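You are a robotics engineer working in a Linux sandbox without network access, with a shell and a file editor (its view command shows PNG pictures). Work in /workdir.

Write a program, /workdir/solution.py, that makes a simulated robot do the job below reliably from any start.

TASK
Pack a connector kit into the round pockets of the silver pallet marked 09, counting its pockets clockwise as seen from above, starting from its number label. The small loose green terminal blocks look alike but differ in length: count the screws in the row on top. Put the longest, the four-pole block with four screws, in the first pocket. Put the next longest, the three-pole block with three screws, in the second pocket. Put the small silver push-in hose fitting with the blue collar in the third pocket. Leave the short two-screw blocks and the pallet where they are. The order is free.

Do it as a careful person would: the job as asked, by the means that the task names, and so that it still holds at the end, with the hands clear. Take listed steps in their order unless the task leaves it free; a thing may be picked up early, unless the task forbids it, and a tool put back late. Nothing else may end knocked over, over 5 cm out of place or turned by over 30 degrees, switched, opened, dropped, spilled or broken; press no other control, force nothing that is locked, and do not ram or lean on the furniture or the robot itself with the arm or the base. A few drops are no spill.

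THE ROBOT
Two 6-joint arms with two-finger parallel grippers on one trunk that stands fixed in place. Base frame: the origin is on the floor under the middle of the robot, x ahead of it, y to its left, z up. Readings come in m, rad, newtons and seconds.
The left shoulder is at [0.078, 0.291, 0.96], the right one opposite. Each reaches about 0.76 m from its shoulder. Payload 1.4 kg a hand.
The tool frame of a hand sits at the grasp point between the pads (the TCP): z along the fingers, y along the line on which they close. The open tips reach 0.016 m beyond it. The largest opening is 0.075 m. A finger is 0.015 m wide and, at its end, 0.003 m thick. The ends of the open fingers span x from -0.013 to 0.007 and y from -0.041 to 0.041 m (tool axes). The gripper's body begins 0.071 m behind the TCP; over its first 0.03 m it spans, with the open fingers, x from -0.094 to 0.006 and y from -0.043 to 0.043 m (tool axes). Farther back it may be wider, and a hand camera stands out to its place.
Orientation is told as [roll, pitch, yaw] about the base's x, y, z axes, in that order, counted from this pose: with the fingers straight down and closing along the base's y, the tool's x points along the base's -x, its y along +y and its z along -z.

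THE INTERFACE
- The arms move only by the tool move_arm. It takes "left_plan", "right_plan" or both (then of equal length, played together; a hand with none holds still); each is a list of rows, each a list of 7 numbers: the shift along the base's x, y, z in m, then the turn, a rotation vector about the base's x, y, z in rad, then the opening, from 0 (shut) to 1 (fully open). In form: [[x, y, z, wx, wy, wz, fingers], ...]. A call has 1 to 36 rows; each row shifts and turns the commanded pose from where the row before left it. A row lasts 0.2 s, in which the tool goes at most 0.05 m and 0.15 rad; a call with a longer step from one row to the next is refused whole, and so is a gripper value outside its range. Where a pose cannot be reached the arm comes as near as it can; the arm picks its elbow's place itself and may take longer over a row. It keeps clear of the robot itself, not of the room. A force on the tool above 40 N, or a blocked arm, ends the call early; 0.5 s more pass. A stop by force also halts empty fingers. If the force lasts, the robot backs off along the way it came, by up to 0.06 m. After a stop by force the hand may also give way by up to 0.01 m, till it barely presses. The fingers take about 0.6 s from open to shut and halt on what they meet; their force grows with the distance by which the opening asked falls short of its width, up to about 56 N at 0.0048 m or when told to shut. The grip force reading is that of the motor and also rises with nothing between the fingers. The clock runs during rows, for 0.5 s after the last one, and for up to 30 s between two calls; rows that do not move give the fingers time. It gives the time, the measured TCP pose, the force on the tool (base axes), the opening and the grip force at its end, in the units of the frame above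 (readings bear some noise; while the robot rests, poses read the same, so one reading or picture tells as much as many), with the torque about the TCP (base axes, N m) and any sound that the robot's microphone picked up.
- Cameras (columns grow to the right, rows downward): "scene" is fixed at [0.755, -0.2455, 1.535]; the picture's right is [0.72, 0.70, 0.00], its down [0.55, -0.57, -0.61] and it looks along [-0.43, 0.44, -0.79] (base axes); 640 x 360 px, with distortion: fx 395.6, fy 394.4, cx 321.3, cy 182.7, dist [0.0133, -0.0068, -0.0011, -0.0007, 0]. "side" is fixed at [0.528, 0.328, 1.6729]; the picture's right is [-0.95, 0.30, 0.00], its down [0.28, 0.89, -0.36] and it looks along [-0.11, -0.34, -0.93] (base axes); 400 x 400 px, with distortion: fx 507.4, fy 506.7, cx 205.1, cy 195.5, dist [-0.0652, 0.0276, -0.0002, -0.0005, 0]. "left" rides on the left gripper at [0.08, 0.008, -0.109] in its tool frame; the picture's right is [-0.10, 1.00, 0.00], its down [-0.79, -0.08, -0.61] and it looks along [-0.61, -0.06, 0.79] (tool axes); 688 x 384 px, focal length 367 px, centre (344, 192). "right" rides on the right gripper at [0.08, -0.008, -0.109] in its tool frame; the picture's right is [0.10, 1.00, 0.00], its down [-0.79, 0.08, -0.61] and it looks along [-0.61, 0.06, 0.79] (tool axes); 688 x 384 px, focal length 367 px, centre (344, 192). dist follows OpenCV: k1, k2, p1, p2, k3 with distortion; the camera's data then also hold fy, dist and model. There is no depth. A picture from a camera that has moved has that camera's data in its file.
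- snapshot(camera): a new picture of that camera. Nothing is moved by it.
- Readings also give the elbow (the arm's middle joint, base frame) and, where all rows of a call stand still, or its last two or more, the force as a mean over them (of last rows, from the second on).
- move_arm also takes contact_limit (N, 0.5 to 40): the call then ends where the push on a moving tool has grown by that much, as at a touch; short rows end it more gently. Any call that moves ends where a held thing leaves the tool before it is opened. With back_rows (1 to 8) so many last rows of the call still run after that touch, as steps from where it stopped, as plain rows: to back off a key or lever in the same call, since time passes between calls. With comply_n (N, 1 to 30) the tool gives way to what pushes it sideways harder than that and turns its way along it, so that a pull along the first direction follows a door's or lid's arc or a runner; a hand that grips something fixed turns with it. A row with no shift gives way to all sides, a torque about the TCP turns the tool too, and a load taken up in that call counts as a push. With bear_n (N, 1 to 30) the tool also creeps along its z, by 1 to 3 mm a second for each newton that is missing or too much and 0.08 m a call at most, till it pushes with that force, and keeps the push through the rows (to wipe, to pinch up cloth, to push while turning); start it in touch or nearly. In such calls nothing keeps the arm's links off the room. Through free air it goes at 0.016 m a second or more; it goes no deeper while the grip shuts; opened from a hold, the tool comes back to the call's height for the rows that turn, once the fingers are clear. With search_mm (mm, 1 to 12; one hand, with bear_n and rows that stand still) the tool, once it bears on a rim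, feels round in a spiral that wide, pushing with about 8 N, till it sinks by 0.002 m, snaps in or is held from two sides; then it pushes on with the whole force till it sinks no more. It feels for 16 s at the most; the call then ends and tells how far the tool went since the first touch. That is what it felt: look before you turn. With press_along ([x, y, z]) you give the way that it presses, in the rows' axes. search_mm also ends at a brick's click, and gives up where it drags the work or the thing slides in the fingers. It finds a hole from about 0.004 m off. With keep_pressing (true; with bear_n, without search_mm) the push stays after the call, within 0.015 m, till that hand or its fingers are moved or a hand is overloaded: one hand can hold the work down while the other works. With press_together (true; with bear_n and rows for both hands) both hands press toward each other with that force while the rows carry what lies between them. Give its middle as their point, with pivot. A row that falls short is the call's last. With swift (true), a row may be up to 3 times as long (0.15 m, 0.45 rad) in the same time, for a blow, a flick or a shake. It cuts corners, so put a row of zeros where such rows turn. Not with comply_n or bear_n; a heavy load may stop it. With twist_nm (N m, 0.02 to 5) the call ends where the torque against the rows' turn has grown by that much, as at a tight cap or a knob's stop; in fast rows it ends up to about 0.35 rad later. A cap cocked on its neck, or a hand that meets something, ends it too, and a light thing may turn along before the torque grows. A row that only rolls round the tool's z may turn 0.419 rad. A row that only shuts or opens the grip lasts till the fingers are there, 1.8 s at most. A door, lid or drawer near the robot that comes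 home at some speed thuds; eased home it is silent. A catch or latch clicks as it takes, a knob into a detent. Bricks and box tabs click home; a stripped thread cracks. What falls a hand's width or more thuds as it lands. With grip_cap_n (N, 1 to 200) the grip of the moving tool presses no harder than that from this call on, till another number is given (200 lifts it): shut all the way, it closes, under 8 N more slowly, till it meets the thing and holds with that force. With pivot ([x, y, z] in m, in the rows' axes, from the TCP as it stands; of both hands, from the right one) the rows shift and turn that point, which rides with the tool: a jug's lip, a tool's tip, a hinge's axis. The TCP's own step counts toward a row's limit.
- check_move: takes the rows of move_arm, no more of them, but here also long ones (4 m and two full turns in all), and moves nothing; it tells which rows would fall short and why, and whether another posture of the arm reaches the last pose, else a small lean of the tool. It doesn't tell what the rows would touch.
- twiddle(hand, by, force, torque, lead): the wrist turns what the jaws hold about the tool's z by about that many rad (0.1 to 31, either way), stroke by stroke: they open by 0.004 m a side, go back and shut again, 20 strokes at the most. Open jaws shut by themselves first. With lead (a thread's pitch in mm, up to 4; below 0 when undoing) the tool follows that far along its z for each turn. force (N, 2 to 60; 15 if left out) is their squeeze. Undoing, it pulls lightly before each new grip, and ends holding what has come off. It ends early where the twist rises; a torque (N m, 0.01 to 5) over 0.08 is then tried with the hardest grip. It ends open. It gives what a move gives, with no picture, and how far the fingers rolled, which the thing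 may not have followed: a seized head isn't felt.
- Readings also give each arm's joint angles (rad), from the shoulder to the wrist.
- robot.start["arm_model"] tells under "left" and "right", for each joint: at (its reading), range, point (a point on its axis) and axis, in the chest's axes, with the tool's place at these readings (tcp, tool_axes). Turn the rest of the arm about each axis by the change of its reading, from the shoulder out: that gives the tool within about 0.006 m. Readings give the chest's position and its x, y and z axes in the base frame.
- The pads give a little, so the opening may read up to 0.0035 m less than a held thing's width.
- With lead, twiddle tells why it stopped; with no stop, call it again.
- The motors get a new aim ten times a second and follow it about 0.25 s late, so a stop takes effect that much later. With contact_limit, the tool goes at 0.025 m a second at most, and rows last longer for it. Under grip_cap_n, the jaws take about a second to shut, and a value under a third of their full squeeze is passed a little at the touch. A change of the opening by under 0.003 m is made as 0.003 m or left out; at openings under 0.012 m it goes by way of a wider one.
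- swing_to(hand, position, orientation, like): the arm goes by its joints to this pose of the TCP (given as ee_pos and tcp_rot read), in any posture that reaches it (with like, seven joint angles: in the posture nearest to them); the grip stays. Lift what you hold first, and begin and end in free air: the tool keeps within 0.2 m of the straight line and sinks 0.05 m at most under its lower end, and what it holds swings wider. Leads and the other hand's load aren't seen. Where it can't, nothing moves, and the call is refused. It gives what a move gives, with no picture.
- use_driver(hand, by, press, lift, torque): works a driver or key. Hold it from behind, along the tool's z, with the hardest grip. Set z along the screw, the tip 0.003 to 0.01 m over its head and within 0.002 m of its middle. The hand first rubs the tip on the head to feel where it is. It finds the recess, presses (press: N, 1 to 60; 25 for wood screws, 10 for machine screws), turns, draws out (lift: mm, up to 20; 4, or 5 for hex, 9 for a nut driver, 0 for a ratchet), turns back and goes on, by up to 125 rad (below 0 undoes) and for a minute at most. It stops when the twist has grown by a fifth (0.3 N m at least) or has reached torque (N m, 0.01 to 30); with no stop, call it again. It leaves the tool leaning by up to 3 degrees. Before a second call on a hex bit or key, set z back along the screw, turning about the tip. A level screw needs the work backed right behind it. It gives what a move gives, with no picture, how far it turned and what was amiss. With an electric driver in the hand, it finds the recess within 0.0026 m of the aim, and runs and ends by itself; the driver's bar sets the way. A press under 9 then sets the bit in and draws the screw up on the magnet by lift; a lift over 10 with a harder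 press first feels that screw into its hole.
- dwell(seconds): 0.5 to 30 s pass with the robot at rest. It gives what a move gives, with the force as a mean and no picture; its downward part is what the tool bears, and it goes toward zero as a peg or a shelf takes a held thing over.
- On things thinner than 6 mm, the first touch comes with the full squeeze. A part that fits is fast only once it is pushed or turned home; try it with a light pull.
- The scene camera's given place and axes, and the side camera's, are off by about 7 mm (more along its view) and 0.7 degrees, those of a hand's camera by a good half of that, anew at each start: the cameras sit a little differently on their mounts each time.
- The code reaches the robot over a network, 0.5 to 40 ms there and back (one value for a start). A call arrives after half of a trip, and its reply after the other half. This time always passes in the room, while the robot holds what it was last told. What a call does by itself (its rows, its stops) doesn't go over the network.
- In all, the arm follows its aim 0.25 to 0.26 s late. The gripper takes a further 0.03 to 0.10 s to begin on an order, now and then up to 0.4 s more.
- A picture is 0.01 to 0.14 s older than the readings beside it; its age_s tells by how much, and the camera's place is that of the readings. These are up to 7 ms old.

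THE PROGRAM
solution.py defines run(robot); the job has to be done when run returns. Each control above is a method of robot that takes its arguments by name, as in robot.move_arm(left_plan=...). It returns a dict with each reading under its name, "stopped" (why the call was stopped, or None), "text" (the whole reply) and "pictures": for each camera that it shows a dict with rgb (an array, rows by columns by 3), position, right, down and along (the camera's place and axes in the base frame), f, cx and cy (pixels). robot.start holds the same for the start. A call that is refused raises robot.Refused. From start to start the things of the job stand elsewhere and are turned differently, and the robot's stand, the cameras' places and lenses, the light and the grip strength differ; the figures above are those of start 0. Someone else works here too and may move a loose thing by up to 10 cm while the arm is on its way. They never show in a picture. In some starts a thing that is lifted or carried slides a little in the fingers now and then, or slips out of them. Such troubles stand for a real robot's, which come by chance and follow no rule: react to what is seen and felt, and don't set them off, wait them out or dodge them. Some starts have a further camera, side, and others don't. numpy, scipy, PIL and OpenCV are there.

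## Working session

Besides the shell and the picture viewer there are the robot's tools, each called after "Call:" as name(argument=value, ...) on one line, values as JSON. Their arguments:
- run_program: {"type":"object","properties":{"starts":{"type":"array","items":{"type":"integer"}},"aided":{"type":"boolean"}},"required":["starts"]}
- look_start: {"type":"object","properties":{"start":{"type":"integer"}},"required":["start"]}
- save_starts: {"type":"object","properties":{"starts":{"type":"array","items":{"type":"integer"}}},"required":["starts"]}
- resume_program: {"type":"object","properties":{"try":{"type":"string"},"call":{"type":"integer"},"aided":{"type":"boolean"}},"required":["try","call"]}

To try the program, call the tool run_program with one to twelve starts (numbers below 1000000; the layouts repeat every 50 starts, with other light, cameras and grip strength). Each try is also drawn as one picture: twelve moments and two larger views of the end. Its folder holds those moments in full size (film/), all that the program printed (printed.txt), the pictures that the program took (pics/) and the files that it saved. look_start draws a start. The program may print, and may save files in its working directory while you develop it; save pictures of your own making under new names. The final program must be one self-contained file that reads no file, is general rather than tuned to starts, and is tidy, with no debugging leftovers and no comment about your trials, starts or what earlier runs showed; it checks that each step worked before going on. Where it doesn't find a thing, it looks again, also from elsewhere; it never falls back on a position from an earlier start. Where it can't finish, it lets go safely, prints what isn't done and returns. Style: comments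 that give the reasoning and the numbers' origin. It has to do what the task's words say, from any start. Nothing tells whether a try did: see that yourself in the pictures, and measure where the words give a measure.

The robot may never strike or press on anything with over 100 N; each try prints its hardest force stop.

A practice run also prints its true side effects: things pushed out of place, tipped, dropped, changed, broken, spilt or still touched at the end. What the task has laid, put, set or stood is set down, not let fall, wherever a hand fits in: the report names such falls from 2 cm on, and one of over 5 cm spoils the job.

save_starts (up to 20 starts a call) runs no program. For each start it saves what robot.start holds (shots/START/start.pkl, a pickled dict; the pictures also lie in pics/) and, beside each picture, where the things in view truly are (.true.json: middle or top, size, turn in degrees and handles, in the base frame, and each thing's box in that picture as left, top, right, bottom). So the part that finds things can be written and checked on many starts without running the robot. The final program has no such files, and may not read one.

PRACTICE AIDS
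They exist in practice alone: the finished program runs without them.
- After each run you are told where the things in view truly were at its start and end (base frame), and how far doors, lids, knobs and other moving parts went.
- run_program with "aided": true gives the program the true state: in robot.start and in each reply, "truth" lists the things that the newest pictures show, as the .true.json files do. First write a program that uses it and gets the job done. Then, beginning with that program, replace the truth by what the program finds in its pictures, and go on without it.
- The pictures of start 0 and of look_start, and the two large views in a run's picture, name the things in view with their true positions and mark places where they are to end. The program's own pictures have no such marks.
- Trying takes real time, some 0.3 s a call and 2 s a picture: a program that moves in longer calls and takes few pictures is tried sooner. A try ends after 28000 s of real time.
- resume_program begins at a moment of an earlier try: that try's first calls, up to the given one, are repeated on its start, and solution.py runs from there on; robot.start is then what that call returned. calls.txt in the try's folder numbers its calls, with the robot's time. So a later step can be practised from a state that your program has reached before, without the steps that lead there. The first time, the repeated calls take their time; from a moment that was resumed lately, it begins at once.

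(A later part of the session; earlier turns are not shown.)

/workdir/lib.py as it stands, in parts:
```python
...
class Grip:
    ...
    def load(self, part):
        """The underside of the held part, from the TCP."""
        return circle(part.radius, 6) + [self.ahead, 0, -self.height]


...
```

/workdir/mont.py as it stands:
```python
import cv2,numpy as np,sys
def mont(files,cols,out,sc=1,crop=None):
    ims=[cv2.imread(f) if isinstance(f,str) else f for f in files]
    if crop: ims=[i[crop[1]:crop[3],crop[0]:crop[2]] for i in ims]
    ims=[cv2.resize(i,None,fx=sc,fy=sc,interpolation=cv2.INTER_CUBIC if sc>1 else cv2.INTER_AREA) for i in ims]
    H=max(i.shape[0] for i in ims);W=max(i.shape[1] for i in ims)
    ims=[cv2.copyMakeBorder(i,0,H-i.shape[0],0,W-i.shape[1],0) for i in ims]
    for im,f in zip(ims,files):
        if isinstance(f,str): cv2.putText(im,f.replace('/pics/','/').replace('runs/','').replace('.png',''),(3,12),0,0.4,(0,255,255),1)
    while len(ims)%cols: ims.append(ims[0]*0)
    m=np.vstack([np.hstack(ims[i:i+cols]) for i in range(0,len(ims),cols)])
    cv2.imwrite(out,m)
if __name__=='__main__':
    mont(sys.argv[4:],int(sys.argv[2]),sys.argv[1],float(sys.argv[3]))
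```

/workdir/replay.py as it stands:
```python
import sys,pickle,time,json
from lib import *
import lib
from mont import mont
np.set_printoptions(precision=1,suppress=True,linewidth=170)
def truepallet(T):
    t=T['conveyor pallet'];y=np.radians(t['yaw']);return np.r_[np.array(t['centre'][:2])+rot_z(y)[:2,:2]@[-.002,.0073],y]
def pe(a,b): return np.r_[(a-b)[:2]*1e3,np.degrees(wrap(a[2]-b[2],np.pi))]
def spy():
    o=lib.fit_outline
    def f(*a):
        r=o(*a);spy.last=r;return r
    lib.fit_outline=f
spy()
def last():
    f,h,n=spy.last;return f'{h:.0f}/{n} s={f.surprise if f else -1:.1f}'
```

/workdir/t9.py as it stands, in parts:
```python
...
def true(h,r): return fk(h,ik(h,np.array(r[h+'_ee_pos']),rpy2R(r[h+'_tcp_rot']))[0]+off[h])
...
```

```bash
cd /workdir && cat runs/007_start0/log.txt | cut -c1-200 | head -260; cat x2.py; cat an.py
```

```text
   5.0 r to [ 300.  -470.  1000.   -34.4   11.5] err [ 3.5 -1.3  0.7  0.3  0.5]
   7.5 l to [ 420.7  176.2 1042.2  -17.7   15. ] err [ 6.6 -3.1  1.  -0.   1.1]
   7.5 SNAP 3 left four[586. -60. 787.] thre[496. -40. 787.] push[473. -78. 790.]
   7.5  fingers True 36/44 s=2.3 [ 8.3 -0.9 -4.2  2.5 -0.5  1. ]
  10.1 l to [538.7 172.7 959.5 -14.   18. ] err [-2.   1.3  4.5 -0.   0.1]
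  10.1 SNAP 5 left four[586. -60. 787.] thre[496. -40. 787.] push[473. -78. 790.]
  10.1  pallet True 56/79 s=1.8 [602.2 155.6  72.5]
  12.1 l to [531.1 145.6 954.7   3.2  21. ] err [-2.1  1.2 -5.6  0.2 -0.9]
  12.1 SNAP 7 left four[586. -60. 787.] thre[496. -40. 787.] push[473. -78. 790.]
  12.1  pallet True 69/85 s=1.4 [607.8 155.8  73.8]
  17.3 l to [ 300.   470.  1000.    34.4   11.5] err [-0.2 -0.2 -1.3 -0.4 -0.5]
  22.0 r to [ 420.7 -176.2 1042.2   17.7   15. ] err [-3.2  0.5  2.  -0.   0. ]
  22.0 SNAP 10 right four[586. -60. 787.] thre[496. -40. 787.] push[473. -78. 790.]
  22.0  fingers True 41/43 s=1.9 [-2.4  3.3  5.2 -2.3 -2.7 -3. ]
  26.6 r to [408.1 119.2 943.8  49.5  27. ] err [ 2.8 -1.9  1.  -0.2 -0. ]
  26.6 SNAP 12 right four[586. -60. 787.] thre[496. -40. 787.] push[473. -78. 790.]
  26.6  pallet True 118/118 s=1.0 [487.  198.1  75. ]
  26.6  label 1.35
  34.4 r to [ 300.  -470.  1000.   -34.4   11.5] err [-1.2  0.5 -1.9 -0.3 -0.5]
  38.7 l to [ 410.5  208.2 1009.7  -13.4    6. ] err [ 0.5 -1.4 -0.1  0.1  0. ]
  38.7 SNAP 15 left four[586. -60. 787.] thre[496. -40. 787.] push[473. -78. 790.]
  38.7  pallet True 144/144 s=1.8 [483.9 200.1  75. ]
  38.7  seen thr(499,-35,5°,0,d47) fou?(589,-52,0°,0,d52) two(581,-122,-5°,0,d56) two(730,110,35°,0,d55) fit(474,-72,105°,0,d47) | kept
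  41.5 l to [444.5 183.1 948.8  12.5   6. ] err [-0.3  0.5 -0.8 -0.2 -0.2]
  41.5 SNAP 17 left four[586. -60. 787.] thre[496. -40. 787.] push[473. -78. 790.]
  41.5  pallet True 127/127 s=1.3 [482.6 201.   75. ]
  41.5  seen thr(497,-34,0°,0,d37) fou(588,-52,0°,0,d42) | kept two(581,-122,-5°,0,d56) two(730,110,35°,0,d55) fit(474,-72,105°,0,d47)
  44.9 l to [444.7 221.3 948.8 -39.    6. ] err [ 1.7 -0.5  0.9  0.1  0.5]
  44.9 SNAP 19 left four[586. -60. 787.] thre[496. -40. 787.] push[473. -78. 790.]
  44.9  pallet True 121/121 s=1.1 [482.8 200.9  74.8]
  44.9  seen two?(728,107,45°,0,d48) fit(473,-74,5°,0,d45) | kept two(581,-122,-5°,0,d56) thr(497,-34,0°,0,d37) fou(588,-52,0°,0,d42)
  47.4 l to [463.9 197.1 905.3 -13.2   6. ] err [-0.2 -0.9  2.5  0.2  0.1]
  47.4 SNAP 21 left four[586. -60. 787.] thre[496. -40. 787.] push[473. -78. 790.]
  47.4  pallet True 95/96 s=1.3 [482.2 201.3  74.7]
  47.4  seen thr(495,-34,0°,0,d37) fou(585,-52,0°,0,d42) two(577,-122,-5°,0,d46) two(726,109,50°,0,d44) fit(471,-71,5°,0,d38) | kept
  52.4 l to [ 300.   470.  1000.    34.4   11.5] err [-1.4 -0.6  1.5 -0.3  0.2]
  60.0 r to [384.9  98.3 969.2  49.9  27. ] err [-2.8 -0.8  2.1  0.3  0.2]
  60.0 SNAP 24 right four[586. -60. 787.] thre[496. -40. 787.] push[473. -78. 790.]
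  60.0  pallet True 141/142 s=0.5 [482.1 201.1  74.7]
  60.0  seen two(726,110,25°,0,d49) | kept thr(495,-34,0°,0,d37) fou(585,-52,0°,0,d42) two(577,-122,-5°,0,d46) fit(471,-71,5°,0,d38)
  62.5 r to [450.  107.8 915.   75.7  33. ] err [ 1.8  0.8  0.9 -0.1 -0. ]
  62.5 SNAP 26 right four[586. -60. 787.] thre[496. -40. 787.] push[473. -78. 790.]
  62.5  pallet True 84/89 s=0.9 [482.1 201.2  74.8]
  62.5  seen | kept thr(495,-34,0°,0,d37) fou(585,-52,0°,0,d42) two(577,-122,-5°,0,d46) fit(471,-71,5°,0,d38) two(726,110,25°,0,d49)
  66.2 r to [389.1 168.3 915.   24.1  33. ] err [-1.5 -0.7  0.  -0.1 -0.2]
  66.2 SNAP 28 right four[586. -60. 787.] thre[496. -40. 787.] push[473. -78. 790.]
  66.2  pallet True 75/79 s=1.5 [482.4 202.   74.6]
  66.2  seen two(731,109,25°,0,d49) | kept thr(495,-34,0°,0,d37) fou(585,-52,0°,0,d42) two(577,-122,-5°,0,d46) fit(471,-71,5°,0,d38)
  68.7 r to [439.8 163.8 887.5  49.9  33. ] err [ 0.6 -1.8 -0.2 -0.2 -0. ]
  68.7 SNAP 30 right four[586. -60. 787.] thre[496. -40. 787.] push[473. -78. 790.]
  68.7  pallet True 66/69 s=0.6 [482.4 202.   74.6]
  68.7  seen two?(726,110,25°,0,d40) | kept thr(495,-34,0°,0,d37) fou(585,-52,0°,0,d42) two(577,-122,-5°,0,d46) fit(471,-71,5°,0,d38)
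  68.7 PLAN fou(585,-52,0°,0,d42) ('left', 'right') ('right', 'cost 2.3 pitch 26 twist 0', array([450.,  15.]))
  73.4 r to [554.8 -46.8 854.    5.2  24. ] err [ 1.7 -0.  -0.4  0.2  0.2]
  73.4 SNAP 32 right four[586. -60. 787.] thre[496. -40. 787.] push[473. -78. 790.]
  73.4  seen two(573,-124,0°,0,d19) fou(581,-54,0°,0,d19) | kept thr(495,-34,0°,0,d37) fit(471,-71,5°,0,d38) two?(726,110,25°,0,d40)
  73.4  part True s=1.2 e=0.22 n=24 bias=-0.9 fou(581,-54,2°,0,d19) rel [23.4 -9.2 73.7]
  76.3 r to [557.3 -67.3 855.4  45.3  21. ] err [ 0.7 -0.3 -0.4  0.1  0.1]
  76.3 SNAP 34 right four[586. -60. 787.] thre[496. -40. 787.] push[473. -78. 790.]
  76.3  pallet False 17/22 s=2.4 [482.4 202.   74.6]
  76.3  part True s=1.0 e=0.32 n=24 bias=-0.7 fou(581,-54,2°,0,d19) rel [25.9 -6.6 75.1]
  76.3 PLAN fou(581,-54,2°,0,d19) ['right'] ('right', 'cost 2.3 pitch 26 twist 0', array([435., -30.]))
  79.5 r gap 38.3 -> 38.0 z 851.5
  82.4 r to [577.7 -54.1 829.6   1.9  26. ] err [-0.5 -2.1  1.9  0.1 -0.3]
  82.4 SNAP 37 right four[586. -60. 787.] thre[496. -40. 787.] push[473. -78. 790.]
  82.4  part True s=1.4 e=0.32 n=24 bias=-0.9 fou(581,-54,2°,0,d19) rel [ 3.7  2.7 51.8]
  84.4 r to [577.7 -54.  813.6   1.6  26. ] err [-5.  -1.4 -9.8  0.  -1.1]
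  84.4 SNAP 39 right four[586. -60. 787.] thre[496. -40. 787.] push[473. -78. 790.]
  84.4  part True s=1.9 e=0.22 n=24 bias=-1.2 fou(582,-54,1°,0,d19) rel [ 7.9  2.4 24. ]
  85.8 r to [577.8 -54.  801.6   1.5  26. ] err [ 3.2  2.7  5.9 -0.5  0.9]
  85.8 SNAP 41 right four[586. -60. 787.] thre[496. -40. 787.] push[473. -78. 790.]
  85.8  part True s=1.8 e=0.27 n=24 bias=-1.2 fou(582,-54,1°,0,d19) rel [-0.  -1.8 27.7]
  87.3 r to [578.  -54.  801.6   1.5  26. ] err [-1.   0.6 -0.2  0.  -0. ]
  89.7 r gap 0.0 -> 20.0 z 798.5
  91.4 r to [576.2 -54.  812.5   1.8  26. ] err [-2.4 -0.2 -1.2  0.  -0.7]
  94.9 r to [430.3 -29.8 819.3  -2.8  26. ] err [-0.6  1.5 -0.1 -0.   0.2]
  96.4 r to [430.3 -29.8 809.3  -2.8  26. ] err [-2.2  0.1 -1.6  0.2 -0.3]
  97.9 r to [430.3 -29.8 799.8  -2.8  26. ] err [ 0.9 -0.1 -0.8  0.   0.2]
  99.4 r gap 29.3 -> 29.9 z 798.5
 102.0 r to [431.2 -29.9 827.   -2.8  26.3] err [-0.3 -0.9 -0.   0.1  0.1]
 102.0 PLAN fou?(436,-30,-3°,0,d19) ('left', 'right') ('left', 'cost 1.1 pitch 20 twist 0', None)
 107.9 r to [ 300.  -470.  1000.   -34.4   11.5] err [ 0.5 -0.3  0.1 -0.  -0.1]
 114.5 l to [422.4 -33.4 859.4 -21.2   9. ] err [ 1.4 -0.3  1.9 -0.   0.3]
 114.5 SNAP 52 left four[ 451. -116.  787.] thre[496. -40. 787.] push[473. -78. 790.]
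 114.5  seen fou?(451,-117,0°,0,d25) thr(495,-39,5°,0,d24) two(726,104,-155°,0,d45) fit(470,-78,70°,0,d23) | kept two(573,-124,0°,0,d19)
 117.2 l to [423.7 -33.7 889.3 -21.2   9.3] err [ 1.2 -2.3  1.1  0.   0.3]
 117.2 PLAN fou?(451,-117,0°,0,d25) ('left', 'right') ('left', 'cost 1.4 pitch 28 twist 0', None)
 119.2 l to [ 424.1 -112.6  855.4  -26.8   21. ] err [-0.3 -2.7 -5.2 -0.2  0. ]
 119.2 SNAP 55 left four[ 451. -116.  787.] thre[496. -40. 787.] push[473. -78. 790.]
 119.2  seen thr(497,-39,0°,0,d23) fou(453,-119,0°,0,d20) fit(472,-78,65°,0,d20) | kept two(573,-124,0°,0,d19) two(726,104,-155°,0,d45)
 119.2  part True s=0.2 e=0.14 n=24 bias=-0.2 fou(454,-119,0°,0,d20) rel [27.7 10.8 70.2]
 122.1 l to [435.9 -97.8 855.4 -66.8  21. ] err [ 2.2 -0.6  3.   0.5  0.2]
 122.1 SNAP 57 left four[ 451. -116.  787.] thre[496. -40. 787.] push[473. -78. 790.]
 122.1  part True s=2.3 e=0.27 n=24 bias=0.1 fou(450,-118,-0°,0,d20) rel [22.1  3.  76.8]
 122.1 PLAN fou(450,-118,-0°,0,d20) ['left'] ('left', 'cost 1.4 pitch 28 twist 0', None)
 125.5 l gap 38.3 -> 38.0 z 849.1
 129.2 l to [ 445.7 -118.3  829.5   -0.1   28. ] err [2.  0.2 5.  0.  0.5]
 129.2 SNAP 60 left four[ 451. -116.  787.] thre[496. -40. 787.] push[473. -78. 790.]
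 129.2  part True s=1.9 e=0.26 n=24 bias=-1.1 fou(449,-118,0°,0,d20) rel [ 1.4  1.2 53.9]
 131.3 l to [ 445.4 -117.7  813.5    0.3   28. ] err [-2.2  1.8 -1.9  0.1 -0.4]
 131.3 SNAP 62 left four[ 451. -116.  787.] thre[496. -40. 787.] push[473. -78. 790.]
 131.3  part True s=2.1 e=0.21 n=24 bias=-1.3 fou(450,-117,0°,0,d20) rel [ 5.7 -1.  31. ]
 132.9 l to [ 445.5 -117.4  801.5    0.4   28. ] err [-0.1 -1.2 -4.5 -0.  -0.4]
 132.9 SNAP 64 left four[ 451. -116.  787.] thre[496. -40. 787.] push[473. -78. 790.]
 132.9  part True s=2.3 e=0.30 n=24 bias=-1.4 fou(450,-117,0°,0,d20) rel [ 3.8  1.9 17.1]
 134.3 l to [ 445.8 -117.2  801.5    0.4   28. ] err [ 3.2 -2.8 -2.1 -0.1  0.4]
 135.6 l to [ 445.8 -117.2  801.5    0.4   28. ] err [ 0.3 -0.4 -1.   0.1 -0.3]
 137.9 l gap 0.0 -> 19.8 z 803.8
 139.6 l to [ 446.7 -119.5  817.8    0.5   28.1] err [-0.8  0.9 -2.5  0.  -0.2]
 141.6 l to [ 446.2 -117.2  814.5    0.4   28. ] err [-2.3  1.4 -7.1 -0.  -0.3]
 142.9 l to [ 446.2 -117.2  800.5    0.4   28. ] err [ 6.3 -6.2 11.4 -0.4  1.5]
 144.5 l gap 29.3 -> 29.9 z 804.9
 147.2 l to [ 452.5 -123.4  839.9    0.    29.5] err [-5.5  5.4  2.7 -0.5 -0.2]
 149.7 l to [ 447.  -117.9  870.6   -0.4   29.3] err [-2.6  2.5  0.3 -0.1  0.1]
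 149.7 PLAN fou?(456,-123,0°,0,d20) ('left', 'right') ('left', 'cost 1.7 pitch 30 twist -5', None)
 151.8 l to [ 426.  -117.1  854.   -26.9   24. ] err [ 1.1  0.2 -0.4 -0.   0.3]
 153.8 SNAP 77 left four[ 458. -123.  787.] thre[496. -40. 787.] push[473. -78. 790.]
 153.8  seen thr(494,-40,0°,0,d22) fou(458,-126,0°,0,d21) fit(469,-79,50°,0,d20) | kept two(573,-124,0°,0,d19) two(726,104,-155°,0,d45)
 153.8  part True s=0.5 e=0.15 n=24 bias=-0.4 fou(458,-126,-0°,0,d21) rel [30.4  7.1 75.3]
 156.6 l to [ 440.6 -104.7  855.4  -67.    21. ] err [-1.8  0.1  2.  -0.4 -0.2]
 156.6 SNAP 79 left four[ 458. -123.  787.] thre[496. -40. 787.] push[473. -78. 790.]
 156.6  part True s=1.2 e=0.23 n=24 bias=0.1 fou(457,-126,-0°,0,d21) rel [26.3  8.9 77.2]
 156.6 PLAN fou(457,-126,-0°,0,d21) ['left'] ('left', 'cost 1.7 pitch 30 twist -5', None)
 159.6 l gap 39.8 -> 40.0 z 854.3
 163.1 l to [ 452.8 -125.6  829.4   -5.3   30. ] err [ 1.8 -0.4  1.9 -0.1  0.2]
 163.1 SNAP 82 left four[ 458. -123.  787.] thre[496. -40. 787.] push[473. -78. 790.]
 163.1  part True s=1.9 e=0.21 n=24 bias=-0.9 fou(457,-125,0°,0,d21) rel [ 1.6  1.9 50.9]
 165.1 l to [ 452.4 -124.8  813.4   -5.    30. ] err [-0.3  0.7 -1.8  0.  -0.1]
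 165.1 SNAP 84 left four[ 458. -123.  787.] thre[496. -40. 787.] push[473. -78. 790.]
 165.1  part True s=2.2 e=0.20 n=24 bias=-1.1 fou(457,-125,0°,0,d21) rel [ 4.2  0.2 31.2]
 166.7 l to [ 452.6 -124.4  801.4   -4.9   30. ] err [ 0.  -0.1 -1.4 -0.   0.1]
 166.7 SNAP 86 left four[ 458. -123.  787.] thre[496. -40. 787.] push[473. -78. 790.]
 166.7  part True s=2.1 e=0.21 n=24 bias=-1.2 fou(457,-125,0°,0,d21) rel [ 3.8  0.7 20.3]
 169.0 l gap 0.0 -> 19.8 z 798.9
 170.7 l to [ 452.2 -123.5  812.9   -4.9   30.1] err [ 0.7 -0.7  3.3  0.3  0.3]
 172.8 l to [ 452.7 -124.3  814.3   -4.9   30. ] err [-0.8  0.8  2.6 -0.3  0.1]
 174.7 l to [ 452.7 -124.3  800.3   -4.9   30. ] err [ 0.1  0.3 -1.7  0.3 -0.2]
 176.2 l gap 30.8 -> 30.7 z 796.7
 178.7 l to [ 452.7 -124.   826.6   -4.7   29.8] err [ 0.8 -1.   6.9  0.2  0.2]
 181.2 l to [ 453.5 -125.   861.5   -4.5   30. ] err [-2.2  1.7  8.6  0.1  0.5]
 181.2 PLAN fou?(457,-124,0°,0,d21) ('left', 'right') ('left', 'cost 1.7 pitch 30 twist -5', None)
 183.2 l to [ 427.  -118.   854.   -26.8   24. ] err [ 0.7  1.3 -1.5  0.3  0. ]
 184.7 SNAP 97 left four[ 458. -126.  787.] thre[496. -40. 787.] push[473. -78. 790.]
 184.7  seen thr(493,-40,0°,0,d22) fou(458,-128,-5°,0,d21) fit(468,-79,20°,0,d20) | kept two(573,-124,0°,0,d19) two(726,104,-155°,0,d45)
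 184.7  part True s=0.6 e=0.15 n=24 bias=-0.5 fou(458,-128,-4°,0,d21) rel [31.3  3.5 72.4]
 187.6 l to [ 438.9 -104.   854.   -67.2   24. ] err [ 1.  -1.  -2.2 -0.1 -0.1]
 187.6 SNAP 99 left four[ 458. -126.  787.] thre[496. -40. 787.] push[473. -78. 790.]
 187.6  part True s=1.9 e=0.22 n=24 bias=0.1 fou(456,-128,-5°,0,d21) rel [26.5  5.9 71.4]
 187.6 PLAN fou(456,-128,-5°,0,d21) ['left'] ('left', 'cost 1.6 pitch 30 twist 0', None)
 190.5 l gap 38.3 -> 39.5 z 847.1
 194.1 l to [ 451.5 -127.4  829.4   -5.2   30. ] err [ 1.  -0.7  4.  -0.1  0.1]
 194.1 SNAP 102 left four[ 458. -126.  787.] thre[496. -40. 787.] push[473. -78. 790.]
 194.1  part True s=1.4 e=0.28 n=24 bias=-1.0 fou(456,-128,-5°,0,d21) rel [ 3.1  1.4 53.4]
 196.2 l to [ 451.8 -127.5  813.4   -4.8   30. ] err [ 0.6 -0.5  1.2 -0.1  0.4]
 196.2 SNAP 104 left four[ 458. -126.  787.] thre[496. -40. 787.] push[473. -78. 790.]
 196.2  part True s=2.1 e=0.27 n=24 bias=-1.1 fou(456,-128,-5°,0,d21) rel [ 3.5  1.4 34.2]
 198.0 l to [ 452.  -127.4  801.4   -4.6   30. ] err [-1.   0.7 -2.3  0.1 -0. ]
 198.0 SNAP 106 left four[ 458. -126.  787.] thre[496. -40. 787.] push[473. -78. 790.]
 198.0  part True s=1.8 e=0.23 n=24 bias=-1.1 fou(457,-128,-5°,0,d21) rel [ 5.   0.2 19.3]
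 199.2 l to [ 452.4 -127.5  801.4   -4.5   30. ] err [-0.8 -0.  -2.7 -0.1 -0.1]
 200.3 l to [ 452.4 -127.5  801.4   -4.5   30. ] err [ 0.8 -0.7  0.  -0.  -0.1]
 202.6 l gap 0.0 -> 20.0 z 797.5
 204.3 l to [ 453.1 -129.   811.5   -4.6   29.9] err [ 3.2 -2.3  8.9  0.   0.8]
 210.8 l to [546.5 218.7 850.5  -9.5  30. ] err [-0.8 -1.4 -3.3 -0.  -0.7]
 210.8 SNAP 112 left four[552. 213. 840.] thre[496. -40. 787.] push[473. -78. 790.]
 210.8  pallet True 35/43 s=2.0 [484.1 200.2  74.2]
 212.2 l to [547.2 218.1 850.5  -9.5  30. ] err [ 0.6  0.8 -1.5  0.2 -0. ]
 213.7 l to [547.2 218.1 840.5  -9.5  30. ] err [-1.5 -1.4 -3.7 -0.4 -0.6]
 215.0 l to [547.2 218.1 831.   -9.5  30. ] err [-1.1  0.8 -0.7  0.  -0.1]
 216.5 l gap 29.3 -> 29.9 z 829.8
 219.0 l to [546.  218.9 858.3  -9.5  29.9] err [ 1.1 -1.1  2.9 -0.1  0.5]
 221.7 l to [441.2 202.1 948.8 -13.2   6. ] err [ 0.4 -1.2 -0.9 -0.  -0.3]
 224.1 SNAP 120 left four[551. 214. 818.] thre[496. -40. 787.] push[473. -78. 790.]
 224.1  pallet True 118/118 s=0.9 [484.3 200.2  74.1]
 224.1  seen fou(549,219,-10°,31,d31) two(729,105,45°,0,d48) | kept two(573,-124,0°,0,d19) thr(493,-40,0°,0,d22) fit(468,-79,20°,0,d20)
 224.1 PLAN thr(493,-40,0°,0,d22) ('left', 'right') ('left', 'cost 1.1 pitch 20 twist 0', None)
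 228.1 l to [468.9 -40.5 856.7 -18.1  18. ] err [ 0.2 -1.9  3.9 -0.1  0.3]
 228.1 SNAP 122 left four[551. 214. 818.] thre[496. -40. 787.] push[473. -78. 790.]
 228.1  seen thr(495,-41,5°,0,d21) two(729,102,-155°,0,d42) two?(848,-61,5°,0,d52) fit(470,-79,70°,0,d20) | kept two(573,-124,0°,0,d19) fou(549,219,-10°,31,d31)
 228.1  part True s=1.1 e=0.20 n=24 bias=-0.8 thr(495,-41,3°,0,d21) rel [23.6 10.3 80.7]
 231.1 l to [476.4 -25.6 856.7 -58.1  18. ] err [ 0.4  2.  -0.3 -0.  -0.3]
 231.1 SNAP 124 left four[551. 214. 818.] thre[496. -40. 787.] push[473. -78. 790.]
 231.1  part True s=0.9 e=0.26 n=24 bias=-0.0 thr(495,-41,2°,0,d21) rel [23.3  5.9 76.1]
 231.1 PLAN thr(495,-41,2°,0,d21) ['left'] ('left', 'cost 1.1 pitch 20 twist 0', None)
 234.7 l gap 33.2 -> 32.0 z 858.8
 238.4 l to [491.7 -40.8 829.6   1.8  20. ] err [ 1.2  0.9 -2.4  0.2 -0.2]
 238.4 SNAP 127 left four[551. 214. 818.] thre[496. -40. 787.] push[473. -78. 790.]
 238.4  part True s=1.7 e=0.24 n=24 bias=-1.2 thr(495,-41,2°,0,d21) rel [ 1.1 -0.3 47.1]
 240.2 l to [491.9 -40.8 813.6   1.9  20. ] err [ 1.6 -0.5  0.6  0.   0. ]
 240.2 SNAP 129 left four[551. 214. 818.] thre[496. -40. 787.] push[473. -78. 790.]
 240.2  part True s=2.1 e=0.24 n=24 bias=-1.1 thr(495,-41,2°,0,d21) rel [ 1.1  1.1 33.6]
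 241.9 l to [492.3 -40.9 801.6   1.8  20. ] err [-1.2  1.  -3.9 -0.2 -0.3]
 241.9 SNAP 131 left four[551. 214. 818.] thre[496. -40. 787.] push[473. -78. 790.]
 241.9  part True s=1.9 e=0.35 n=24 bias=-1.3 thr(495,-41,2°,0,d21) rel [ 3.7  0.  17.5]
 243.3 l to [492.5 -40.9 801.6   1.7  20. ] err [-1.4  1.2 -1.7 -0.  -0.2]
 244.4 l to [492.5 -40.9 801.6   1.7  20. ] err [ 4.2 -3.5  7.6  0.   0.9]
 245.9 l to [492.5 -40.9 801.6   1.7  20. ] err [ 0.7 -0.6  1.1 -0.1  0.1]
 248.1 l gap 0.0 -> 14.6 z 810.5
 249.8 l to [496.1 -43.5 824.5   1.6  20.9] err [-0.9 -0.  -1.4  0.1 -0.5]
 254.1 l to [529.7 151.1 851.7 -17.6  20. ] err [-5.7  1.3 -5.7  0.1 -0.5]
 254.1 SNAP 138 left four[551. 214. 818.] thre[526. 150. 824.] push[473. -78. 790.]
 254.1  pallet True 44/46 s=1.2 [484.2 200.3  74.1]
 255.4 l to [529.6 151.2 851.7 -17.6  20. ] err [-0.   0.5  3.1 -0.1  0.3]
 257.2 l to [529.6 151.2 841.7 -17.6  20. ] err [ 3.6 -1.4  1.  -0.   0.9]
 258.7 l to [529.6 151.2 832.2 -17.6  20. ] err [ 3.6 -0.9  5.6 -0.   0.9]
 260.0 l to [529.6 151.2 832.7 -17.6  20. ] err [ 3.5 -1.2  4.8 -0.   0.8]
 261.3 l to [529.6 151.2 832.7 -17.6  20. ] err [ 3.5 -1.5  4.5 -0.   0.9]
 262.6 l to [529.6 151.2 832.7 -17.6  20. ] err [ 3.4 -1.2  4.3 -0.1  1. ]
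 263.8 STOP None ["left hand out of reach, approached as far as the arm can: row 1 (row 1: the arm can't take that pose from this posture; short by 0.0 m and 0.07 rad)"]
 266.3 l to [535.  149.4 867.2 -17.6  21.6] err [-19.7   6.8 -28.9  -0.   -1.1]
 266.3 PLAN fit(470,-79,70°,0,d20) ('left', 'right') ('left', 'cost 1.0 pitch 20 twist -113', None)
 270.0 l to [446.2 -77.6 859.7 -22.7  18. ] err [-16.6   9.1 -25.3   0.1  -0.8]
 271.8 SNAP 149 left four[551. 214. 818.] thre[537. 145. 818.] push[473. -78. 790.]
 271.8  seen two(733,105,25°,0,d45) fit(471,-78,-110°,0,d20) | kept two(573,-124,0°,0,d19) fou(549,219,-10°,31,d31) two?(848,-61,5°,0,d52) thr?(535,149,-18°,31,d21)
 271.8  part True s=0.3 e=0.09 n=24 bias=0.2 fit(471,-78,-110°,0,d20) rel [40.9  6.6 54.3]
 272.9 STOP stopped in row 3 (left hand): the force on the tool passed its limit at 40 N (the readings are from after the stop); the commanded pose is now the measured one []
 275.4 l to [415.1 -55.4 825.6 -23.4  14.7] err [ 0.8 -0.1  2.   0.1 -0.7]
 275.4 PLAN fit(471,-78,-110°,0,d20) ('left', 'right') ('left', 'cost 1.0 pitch 20 twist 68', None)
 277.0 l to [446.5 -77.1 859.7 -22.6  18. ] err [-2.9  1.7 -9.2 -0.2 -1.3]
 277.0 SNAP 153 left four[551. 214. 818.] thre[537. 145. 818.] push[473. -78. 790.]
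 277.0  seen two?(736,105,30°,0,d44) fit(473,-80,50°,0,d20) | kept two(573,-124,0°,0,d19) fou(549,219,-10°,31,d31) two?(848,-61,5°,0,d52) thr?(535,149,-18°,31,d21)
 277.0  part True s=0.5 e=0.08 n=24 bias=0.4 fit(473,-79,50°,0,d20) rel [27.6  7.9 70.4]
 279.9 l to [455.  -63.  859.7 -62.7  18. ] err [ 1.9 -2.5  7.3 -0.1  0.8]
 279.9 SNAP 155 left four[551. 214. 818.] thre[537. 145. 818.] push[473. -78. 790.]
 279.9  part True s=1.4 e=0.13 n=24 bias=0.8 fit(471,-79,50°,0,d20) rel [18.1  6.4 86.2]
 279.9 PLAN fit(471,-79,50°,0,d20) ['left'] ('left', 'cost 1.0 pitch 20 twist -92', None)
 283.3 l gap 30.4 -> 32.0 z 855.7
 285.2 l to [469.1 -77.3 829.6 -42.7  20. ] err [ 2.5  0.3  2.2 -0.2  0.4]
 285.2 SNAP 158 left four[551. 214. 818.] thre[537. 145. 818.] push[473. -78. 790.]
 285.2  part True s=1.1 e=0.13 n=24 bias=0.8 fit(471,-79,50°,0,d20) rel [ 0.1 -2.  51.5]
 287.2 l to [468.9 -77.1 813.6 -42.8  20. ] err [-3.9  4.6 -4.1  0.3 -1.2]
 287.2 SNAP 160 left four[551. 214. 818.] thre[537. 145. 818.] push[473. -78. 790.]
 287.2  part True s=1.0 e=0.10 n=24 bias=0.3 fit(471,-79,50°,0,d20) rel [ 8.  -0.5 29.2]
 288.7 l to [468.7 -77.1 801.6 -42.6  20. ] err [ 0.7 -1.3  2.9  0.4  0.4]
 288.7 SNAP 162 left four[551. 214. 818.] thre[537. 145. 818.] push[473. -78. 790.]
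 288.7  part True s=1.6 e=0.12 n=24 bias=0.3 fit(471,-79,50°,0,d20) rel [ 0.3  0.7 24.6]
 290.1 l to [468.5 -77.2 801.6 -42.4  20. ] err [-1.4  0.7 -2.3 -0.1 -0.3]
 291.2 l to [468.5 -77.2 801.6 -42.4  20. ] err [ 0.7 -0.   4.3  0.2  0.1]
 292.5 l to [468.5 -77.2 801.6 -42.4  20. ] err [-0.6  0.4 -4.6 -0.1 -0.4]
 295.0 l to [467.9 -76.9 825.  -42.6  19.6] err [ 0.7 -0.8  5.6  0.   0.5]
 295.0 PLAN fit(471,-79,50°,0,d20) ('left', 'right') ('left', 'cost 1.0 pitch 20 twist -93', None)
 297.0 l to [446.6 -77.8 859.7 -22.7  18. ] err [ 3.9 -1.7 13.7  0.1  1.5]
 298.5 SNAP 169 left four[551. 214. 818.] thre[537. 145. 818.] push[473. -78. 790.]
 298.5  seen two(731,102,-155°,0,d45) fit(472,-80,175°,0,d21) | kept two(573,-124,0°,0,d19) fou(549,219,-10°,31,d31) two?(848,-61,5°,0,d52) thr?(535,149,-18°,31,d21)
 298.5  part True s=0.5 e=0.07 n=24 bias=0.4 fit(472,-80,175°,0,d21) rel [21.2  7.8 93.1]
 301.4 l to [454.7 -63.4 859.7 -62.7  18. ] err [ 0.5 -1.1  1.2  0.3 -0.1]
 301.4 SNAP 171 left four[551. 214. 818.] thre[537. 145. 818.] push[473. -78. 790.]
 301.4  part True s=1.3 e=0.14 n=24 bias=0.8 fit(471,-80,175°,0,d21) rel [20.3  7.2 80.7]
 301.4 PLAN fit(471,-80,175°,0,d21) ['left'] ('left', 'cost 1.0 pitch 20 twist 142', None)
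 304.8 l gap 30.4 -> 29.9 z 860.3
 306.7 l to [469.1 -77.8 829.6 -42.7  20. ] err [ 1.6 -3.8  5.7 -0.3  1. ]
 306.7 SNAP 174 left four[551. 214. 818.] thre[537. 145. 818.] push[473. -78. 790.]
 306.7  part True s=1.2 e=0.10 n=24 bias=0.8 fit(471,-79,175°,0,d21) rel [-2.   1.9 55.4]
 308.8 l to [468.8 -77.5 813.6 -43.   20. ] err [-1.   1.3 -2.8 -0.2 -0.4]
 308.8 SNAP 176 left four[551. 214. 818.] thre[537. 145. 818.] push[473. -78. 790.]
 308.8  part True s=0.7 e=0.09 n=24 bias=0.4 fit(471,-79,174°,0,d21) rel [ 3.6  0.3 30.7]
 310.4 l to [468.7 -77.5 801.6 -43.3  20. ] err [-1.4  2.5 -4.  -0.  -0.6]
 310.4 SNAP 178 left four[551. 214. 818.] thre[537. 145. 818.] push[473. -78. 790.]
 310.4  part True s=1.0 e=0.15 n=24 bias=0.2 fit(471,-79,174°,0,d21) rel [ 5.  -0.5 17.6]
 311.8 l to [468.7 -77.5 801.6 -43.4  20. ] err [ 0.6 -0.8  5.4 -0.2  0.2]
def experiment(robot):
    job = Job(robot); rng = np.random.default_rng(int(robot.start['left_ee_pos'][0]*1e4)); R = []
    for hand in HANDS:
        a = job.use(hand); s = SIDE[hand]
        for r, pitch, az in ((.42, .35, -.4), (.50, .35, -.6), (.56, .50, -.2), (.65, .85, -.45)):
            az *= s; c = np.r_[arm_root(hand)[:2] + r * np.array([np.cos(az), np.sin(az)]) , .90, az * .4, pitch]
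            while not a.reaches(c + [.02*np.cos(az), .02*np.sin(az), .02, 0, 0]): c[:2] -= .002 * np.array([np.cos(az), np.sin(az)])
            ax = tool_axes(*c[3:])
            rep = robot.swing_to(hand=hand, position=c[:3].tolist(), orientation=Rotation.from_matrix(ax @ DOWN).as_euler('xyz').tolist())
            P = c[:3].copy()
            def go(tag, d, n):
                nonlocal P
                t = np.linspace(0, 1, n + 1); w = np.diff((3 - 2 * t) * t * t)
                rep = robot.move_arm(**{hand + '_plan': [[*(d * k).tolist(), 0, 0, 0, 1] for k in [*w, 0]]}); P = P + d
                R.append((hand, tag, r, az, d, inverse(hand, P, ax), a.joints_in(rep), 'reach' in rep['text']))
            for i in range(10):
                g = c[:3] + rng.uniform(-1, 1, 3) * [.014, .014, .02]; go('rand', g - P, 5)
            for k in range(2):
                go('up', c[:3] + [0, 0, .02] - P + rng.normal(size=3) * [.01, .01, 0], 6)
                for dz in (.016, .008, .004, .002, .002, .001): go('down', np.array([0, 0, -dz]), 3)
                go('relax', np.array([0, 0, .004]), 2)
            a.reading = R[-1][6]; a.aim = R[-1][5]
    pickle.dump(R, open('R.pkl', 'wb'))
from lib import *
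import pickle,sys
def series(run,hand):
    C=pickle.load(open(f'runs/{run}/calls.pkl','rb'));P=None;out=[]
    for k,kw,r in C:
        if k=='swing_to' and kw['hand']==hand: P=np.array(kw['position']);A=Rotation.from_euler('xyz',kw['orientation']).as_matrix()@DOWN;n=0
        elif k=='move_arm' and hand+'_plan' in kw and P is not None:
            n=len(kw[hand+'_plan'])
            for w in kw[hand+'_plan']: P=P+w[:3];A=turn(w[3:6])@A
        else: continue
        q=inverse(hand,np.array(r[hand+'_ee_pos']),Rotation.from_euler('xyz',r[hand+'_tcp_rot']).as_matrix()@DOWN)
        out.append((n,inverse(hand,P,A),q,r))
    return out
if __name__=='__main__':
    f=lambda v:' '.join(f'{x:4.0f}' for x in v*1e3);p=None
    for n,a,q,r in series(sys.argv[1],'left'):
        print(f'{n:2d} da',f(a-p[0])[5:9] if p else '    ','lag',f(a-q),'| dq',f(q-p[1]) if p else '');p=a,q
```

View /workdir/start0/pics/000_scene.png

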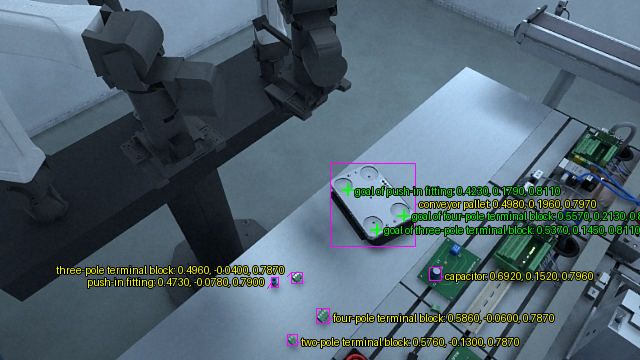

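```bash
cd /workdir && ls runs/007_start0/pics | head -8; python3 mont.py v/m.png 2 0.9 runs/007_start0/pics/003_left.png runs/007_start0/pics/005_left.png runs/007_start0/pics/010_right.png shots/0/pics/000_left.png; cat t16.py; ls shots/0 shots/0/pics; python3 -c "
import json;d=json.load(open('shots/0/pics/000_scene.true.json'));print(json.dumps(d)[:1500])"
```

```text
000_left.json
000_left.png
000_right.json
000_right.png
000_scene.json
000_scene.png
000_side.json
000_side.png
from replay import *
o=[]
for k in range(40):
    d=pickle.load(open(f'shots/{k}/start.pkl','rb'));s=f'{k}'
    T={t['name']:t for c in ('scene','side','left','right') for t in json.load(open(f'shots/{k}/pics/000_{c}.true.json'))['things']}
    tp=truepallet(T)
    for h in HANDS:
        b=Belief();v=View(h,d['pictures'][h],0,d[h+'_finger_gap']);t=time.time()
        ok=sight_fingers(b,v);c=b.camera(v)
        vis=sample(c.clear_field(),c.project(place_points(RIMS,tp,PALLET_TOP))).mean()
        g=guess_pallet(b.camera(v));b.restart('pallet',g);ok=sight_pallet(b,v)
        c=b.camera(v);p=b['pallet'];ev=label_evidence(c,p)*np.sign(np.cos(p[2]-tp[2]))
        good=abs(pe(p,tp)).max()<35
        if (not ok and vis>.5) or (ok and not good): print(k,h,f'vis {vis:.2f} P{int(ok)} {last()} {pe(p,tp).round().astype(int)}')
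        if ok and good: o.append((vis,spy.last[1]/spy.last[2],ev))
print(len(o),(np.array(o).T*100).round().astype(int))
shots/0:
pics
start.pkl

shots/0/pics:
000_left.json
000_left.png
000_left.true.json
000_right.json
000_right.png
000_right.true.json
000_scene.json
000_scene.png
000_scene.true.json
000_side.json
000_side.png
000_side.true.json
{"time_s": 0.0, "things": [{"name": "four-pole terminal block", "centre": [0.586, -0.06, 0.787], "size": [0.02, 0.014, 0.018], "yaw": -90.0, "tilt": 90, "foot_top_z": [0.78, 0.794], "box": [316, 308, 329, 323]}, {"name": "front right pocket of pallet nine", "top": [0.557, 0.213, 0.811], "size": [0.042, 0.042], "yaw": 73.0}, {"name": "three-pole terminal block", "centre": [0.496, -0.04, 0.787], "size": [0.015, 0.014, 0.018], "yaw": -90.0, "tilt": 90, "foot_top_z": [0.78, 0.794], "box": [291, 272, 302, 283]}, {"name": "front left pocket of pallet nine", "top": [0.537, 0.145, 0.811], "size": [0.042, 0.042], "yaw": 73.0}, {"name": "push-in fitting", "centre": [0.473, -0.078, 0.79], "size": [0.012, 0.014, 0.02], "yaw": 90.0, "tilt": 0, "foot_top_z": [0.78, 0.799], "box": [271, 277, 278, 287]}, {"name": "rear left pocket of pallet nine", "top": [0.423, 0.179, 0.811], "size": [0.042, 0.042], "yaw": 73.0}, {"name": "conveyor pallet", "centre": [0.498, 0.196, 0.797], "size": [0.132, 0.186, 0.035], "yaw": 73.0, "tilt": 0, "foot_top_z": [0.78, 0.815], "box": [330, 163, 415, 246]}, {"name": "two-pole terminal block", "centre": [0.576, -0.13, 0.787], "size": [0.01, 0.014, 0.018], "yaw": -90.0, "tilt": 90, "foot_top_z": [0.78, 0.794], "box": [287, 334, 297, 345]}, {"name": "capacitor", "centre": [0.692, 0.152, 0.796], "size": [0.018, 0.018, 0.029], "yaw": -87.0, "tilt": 0, "foot_top_z": [0.782, 0.811], "box": [429, 267, 441, 280]}]}[ WARN:0@0.007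] global loadsave.cpp:275 findDecoder imread_('runs/007_start0/pics/003_left.png'): can't open/read file: check file path/integrity
[ WARN:0@0.007] global loadsave.cpp:275 findDecoder imread_('runs/007_start0/pics/005_left.png'): can't open/read file: check file path/integrity
[ WARN:0@0.007] global loadsave.cpp:275 findDecoder imread_('runs/007_start0/pics/010_right.png'): can't open/read file: check file path/integrity
Traceback (most recent call last):
  File "/workdir/mont.py", line 14, in <module>
    mont(sys.argv[4:],int(sys.argv[2]),sys.argv[1],float(sys.argv[3]))
    ~~~~^^^^^^^^^^^^^^^^^^^^^^^^^^^^^^^^^^^^^^^^^^^^^^^^^^^^^^^^^^^^^^
  File "/workdir/mont.py", line 5, in mont
    ims=[cv2.resize(i,None,fx=sc,fy=sc,interpolation=cv2.INTER_CUBIC if sc>1 else cv2.INTER_AREA) for i in ims]
         ~~~~~~~~~~^^^^^^^^^^^^^^^^^^^^^^^^^^^^^^^^^^^^^^^^^^^^^^^^^^^^^^^^^^^^^^^^^^^^^^^^^^^^^^
cv2.error: OpenCV(4.12.0) /io/opencv/modules/imgproc/src/resize.cpp:4208: error: (-215:Assertion failed) !ssize.empty() in function 'resize'
```

View /workdir/v/m.png

```text
The path /workdir/v/m.png does not exist. Please provide a valid path.
```

```bash
cd /workdir && ls runs/007_start0/ runs/007_start0/pics | head -30
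```

```text
runs/007_start0/:
calls.txt
film
film.png
log.pkl
log.txt
pics
printed.txt
solution.py

runs/007_start0/pics:
000_left.json
000_left.png
000_right.json
000_right.png
000_scene.json
000_scene.png
000_side.json
000_side.png
004_left.json
004_left.png
006_left.json
006_left.png
008_left.json
008_left.png
012_right.json
012_right.png
015_right.json
015_right.png
019_left.json
```

```bash
cd /workdir && python3 mont.py v/m.png 2 0.9 runs/007_start0/pics/004_left.png runs/007_start0/pics/006_left.png runs/007_start0/pics/012_right.png shots/0/pics/000_left.png; head -20 runs/007_start0/calls.txt | cut -c1-150
```

```text
1 5.0 s move_arm
2 7.5 s move_arm
3 7.5 s snapshot
4 10.1 s move_arm
5 10.1 s snapshot
6 12.1 s move_arm
7 12.1 s snapshot
8 17.3 s move_arm
9 22.0 s move_arm
10 22.0 s snapshot
11 26.6 s move_arm
12 26.6 s snapshot
13 34.4 s move_arm
14 38.7 s move_arm
15 38.8 s snapshot
16 41.5 s move_arm
17 41.5 s snapshot
18 44.9 s move_arm
19 44.9 s snapshot
20 47.4 s move_arm
```

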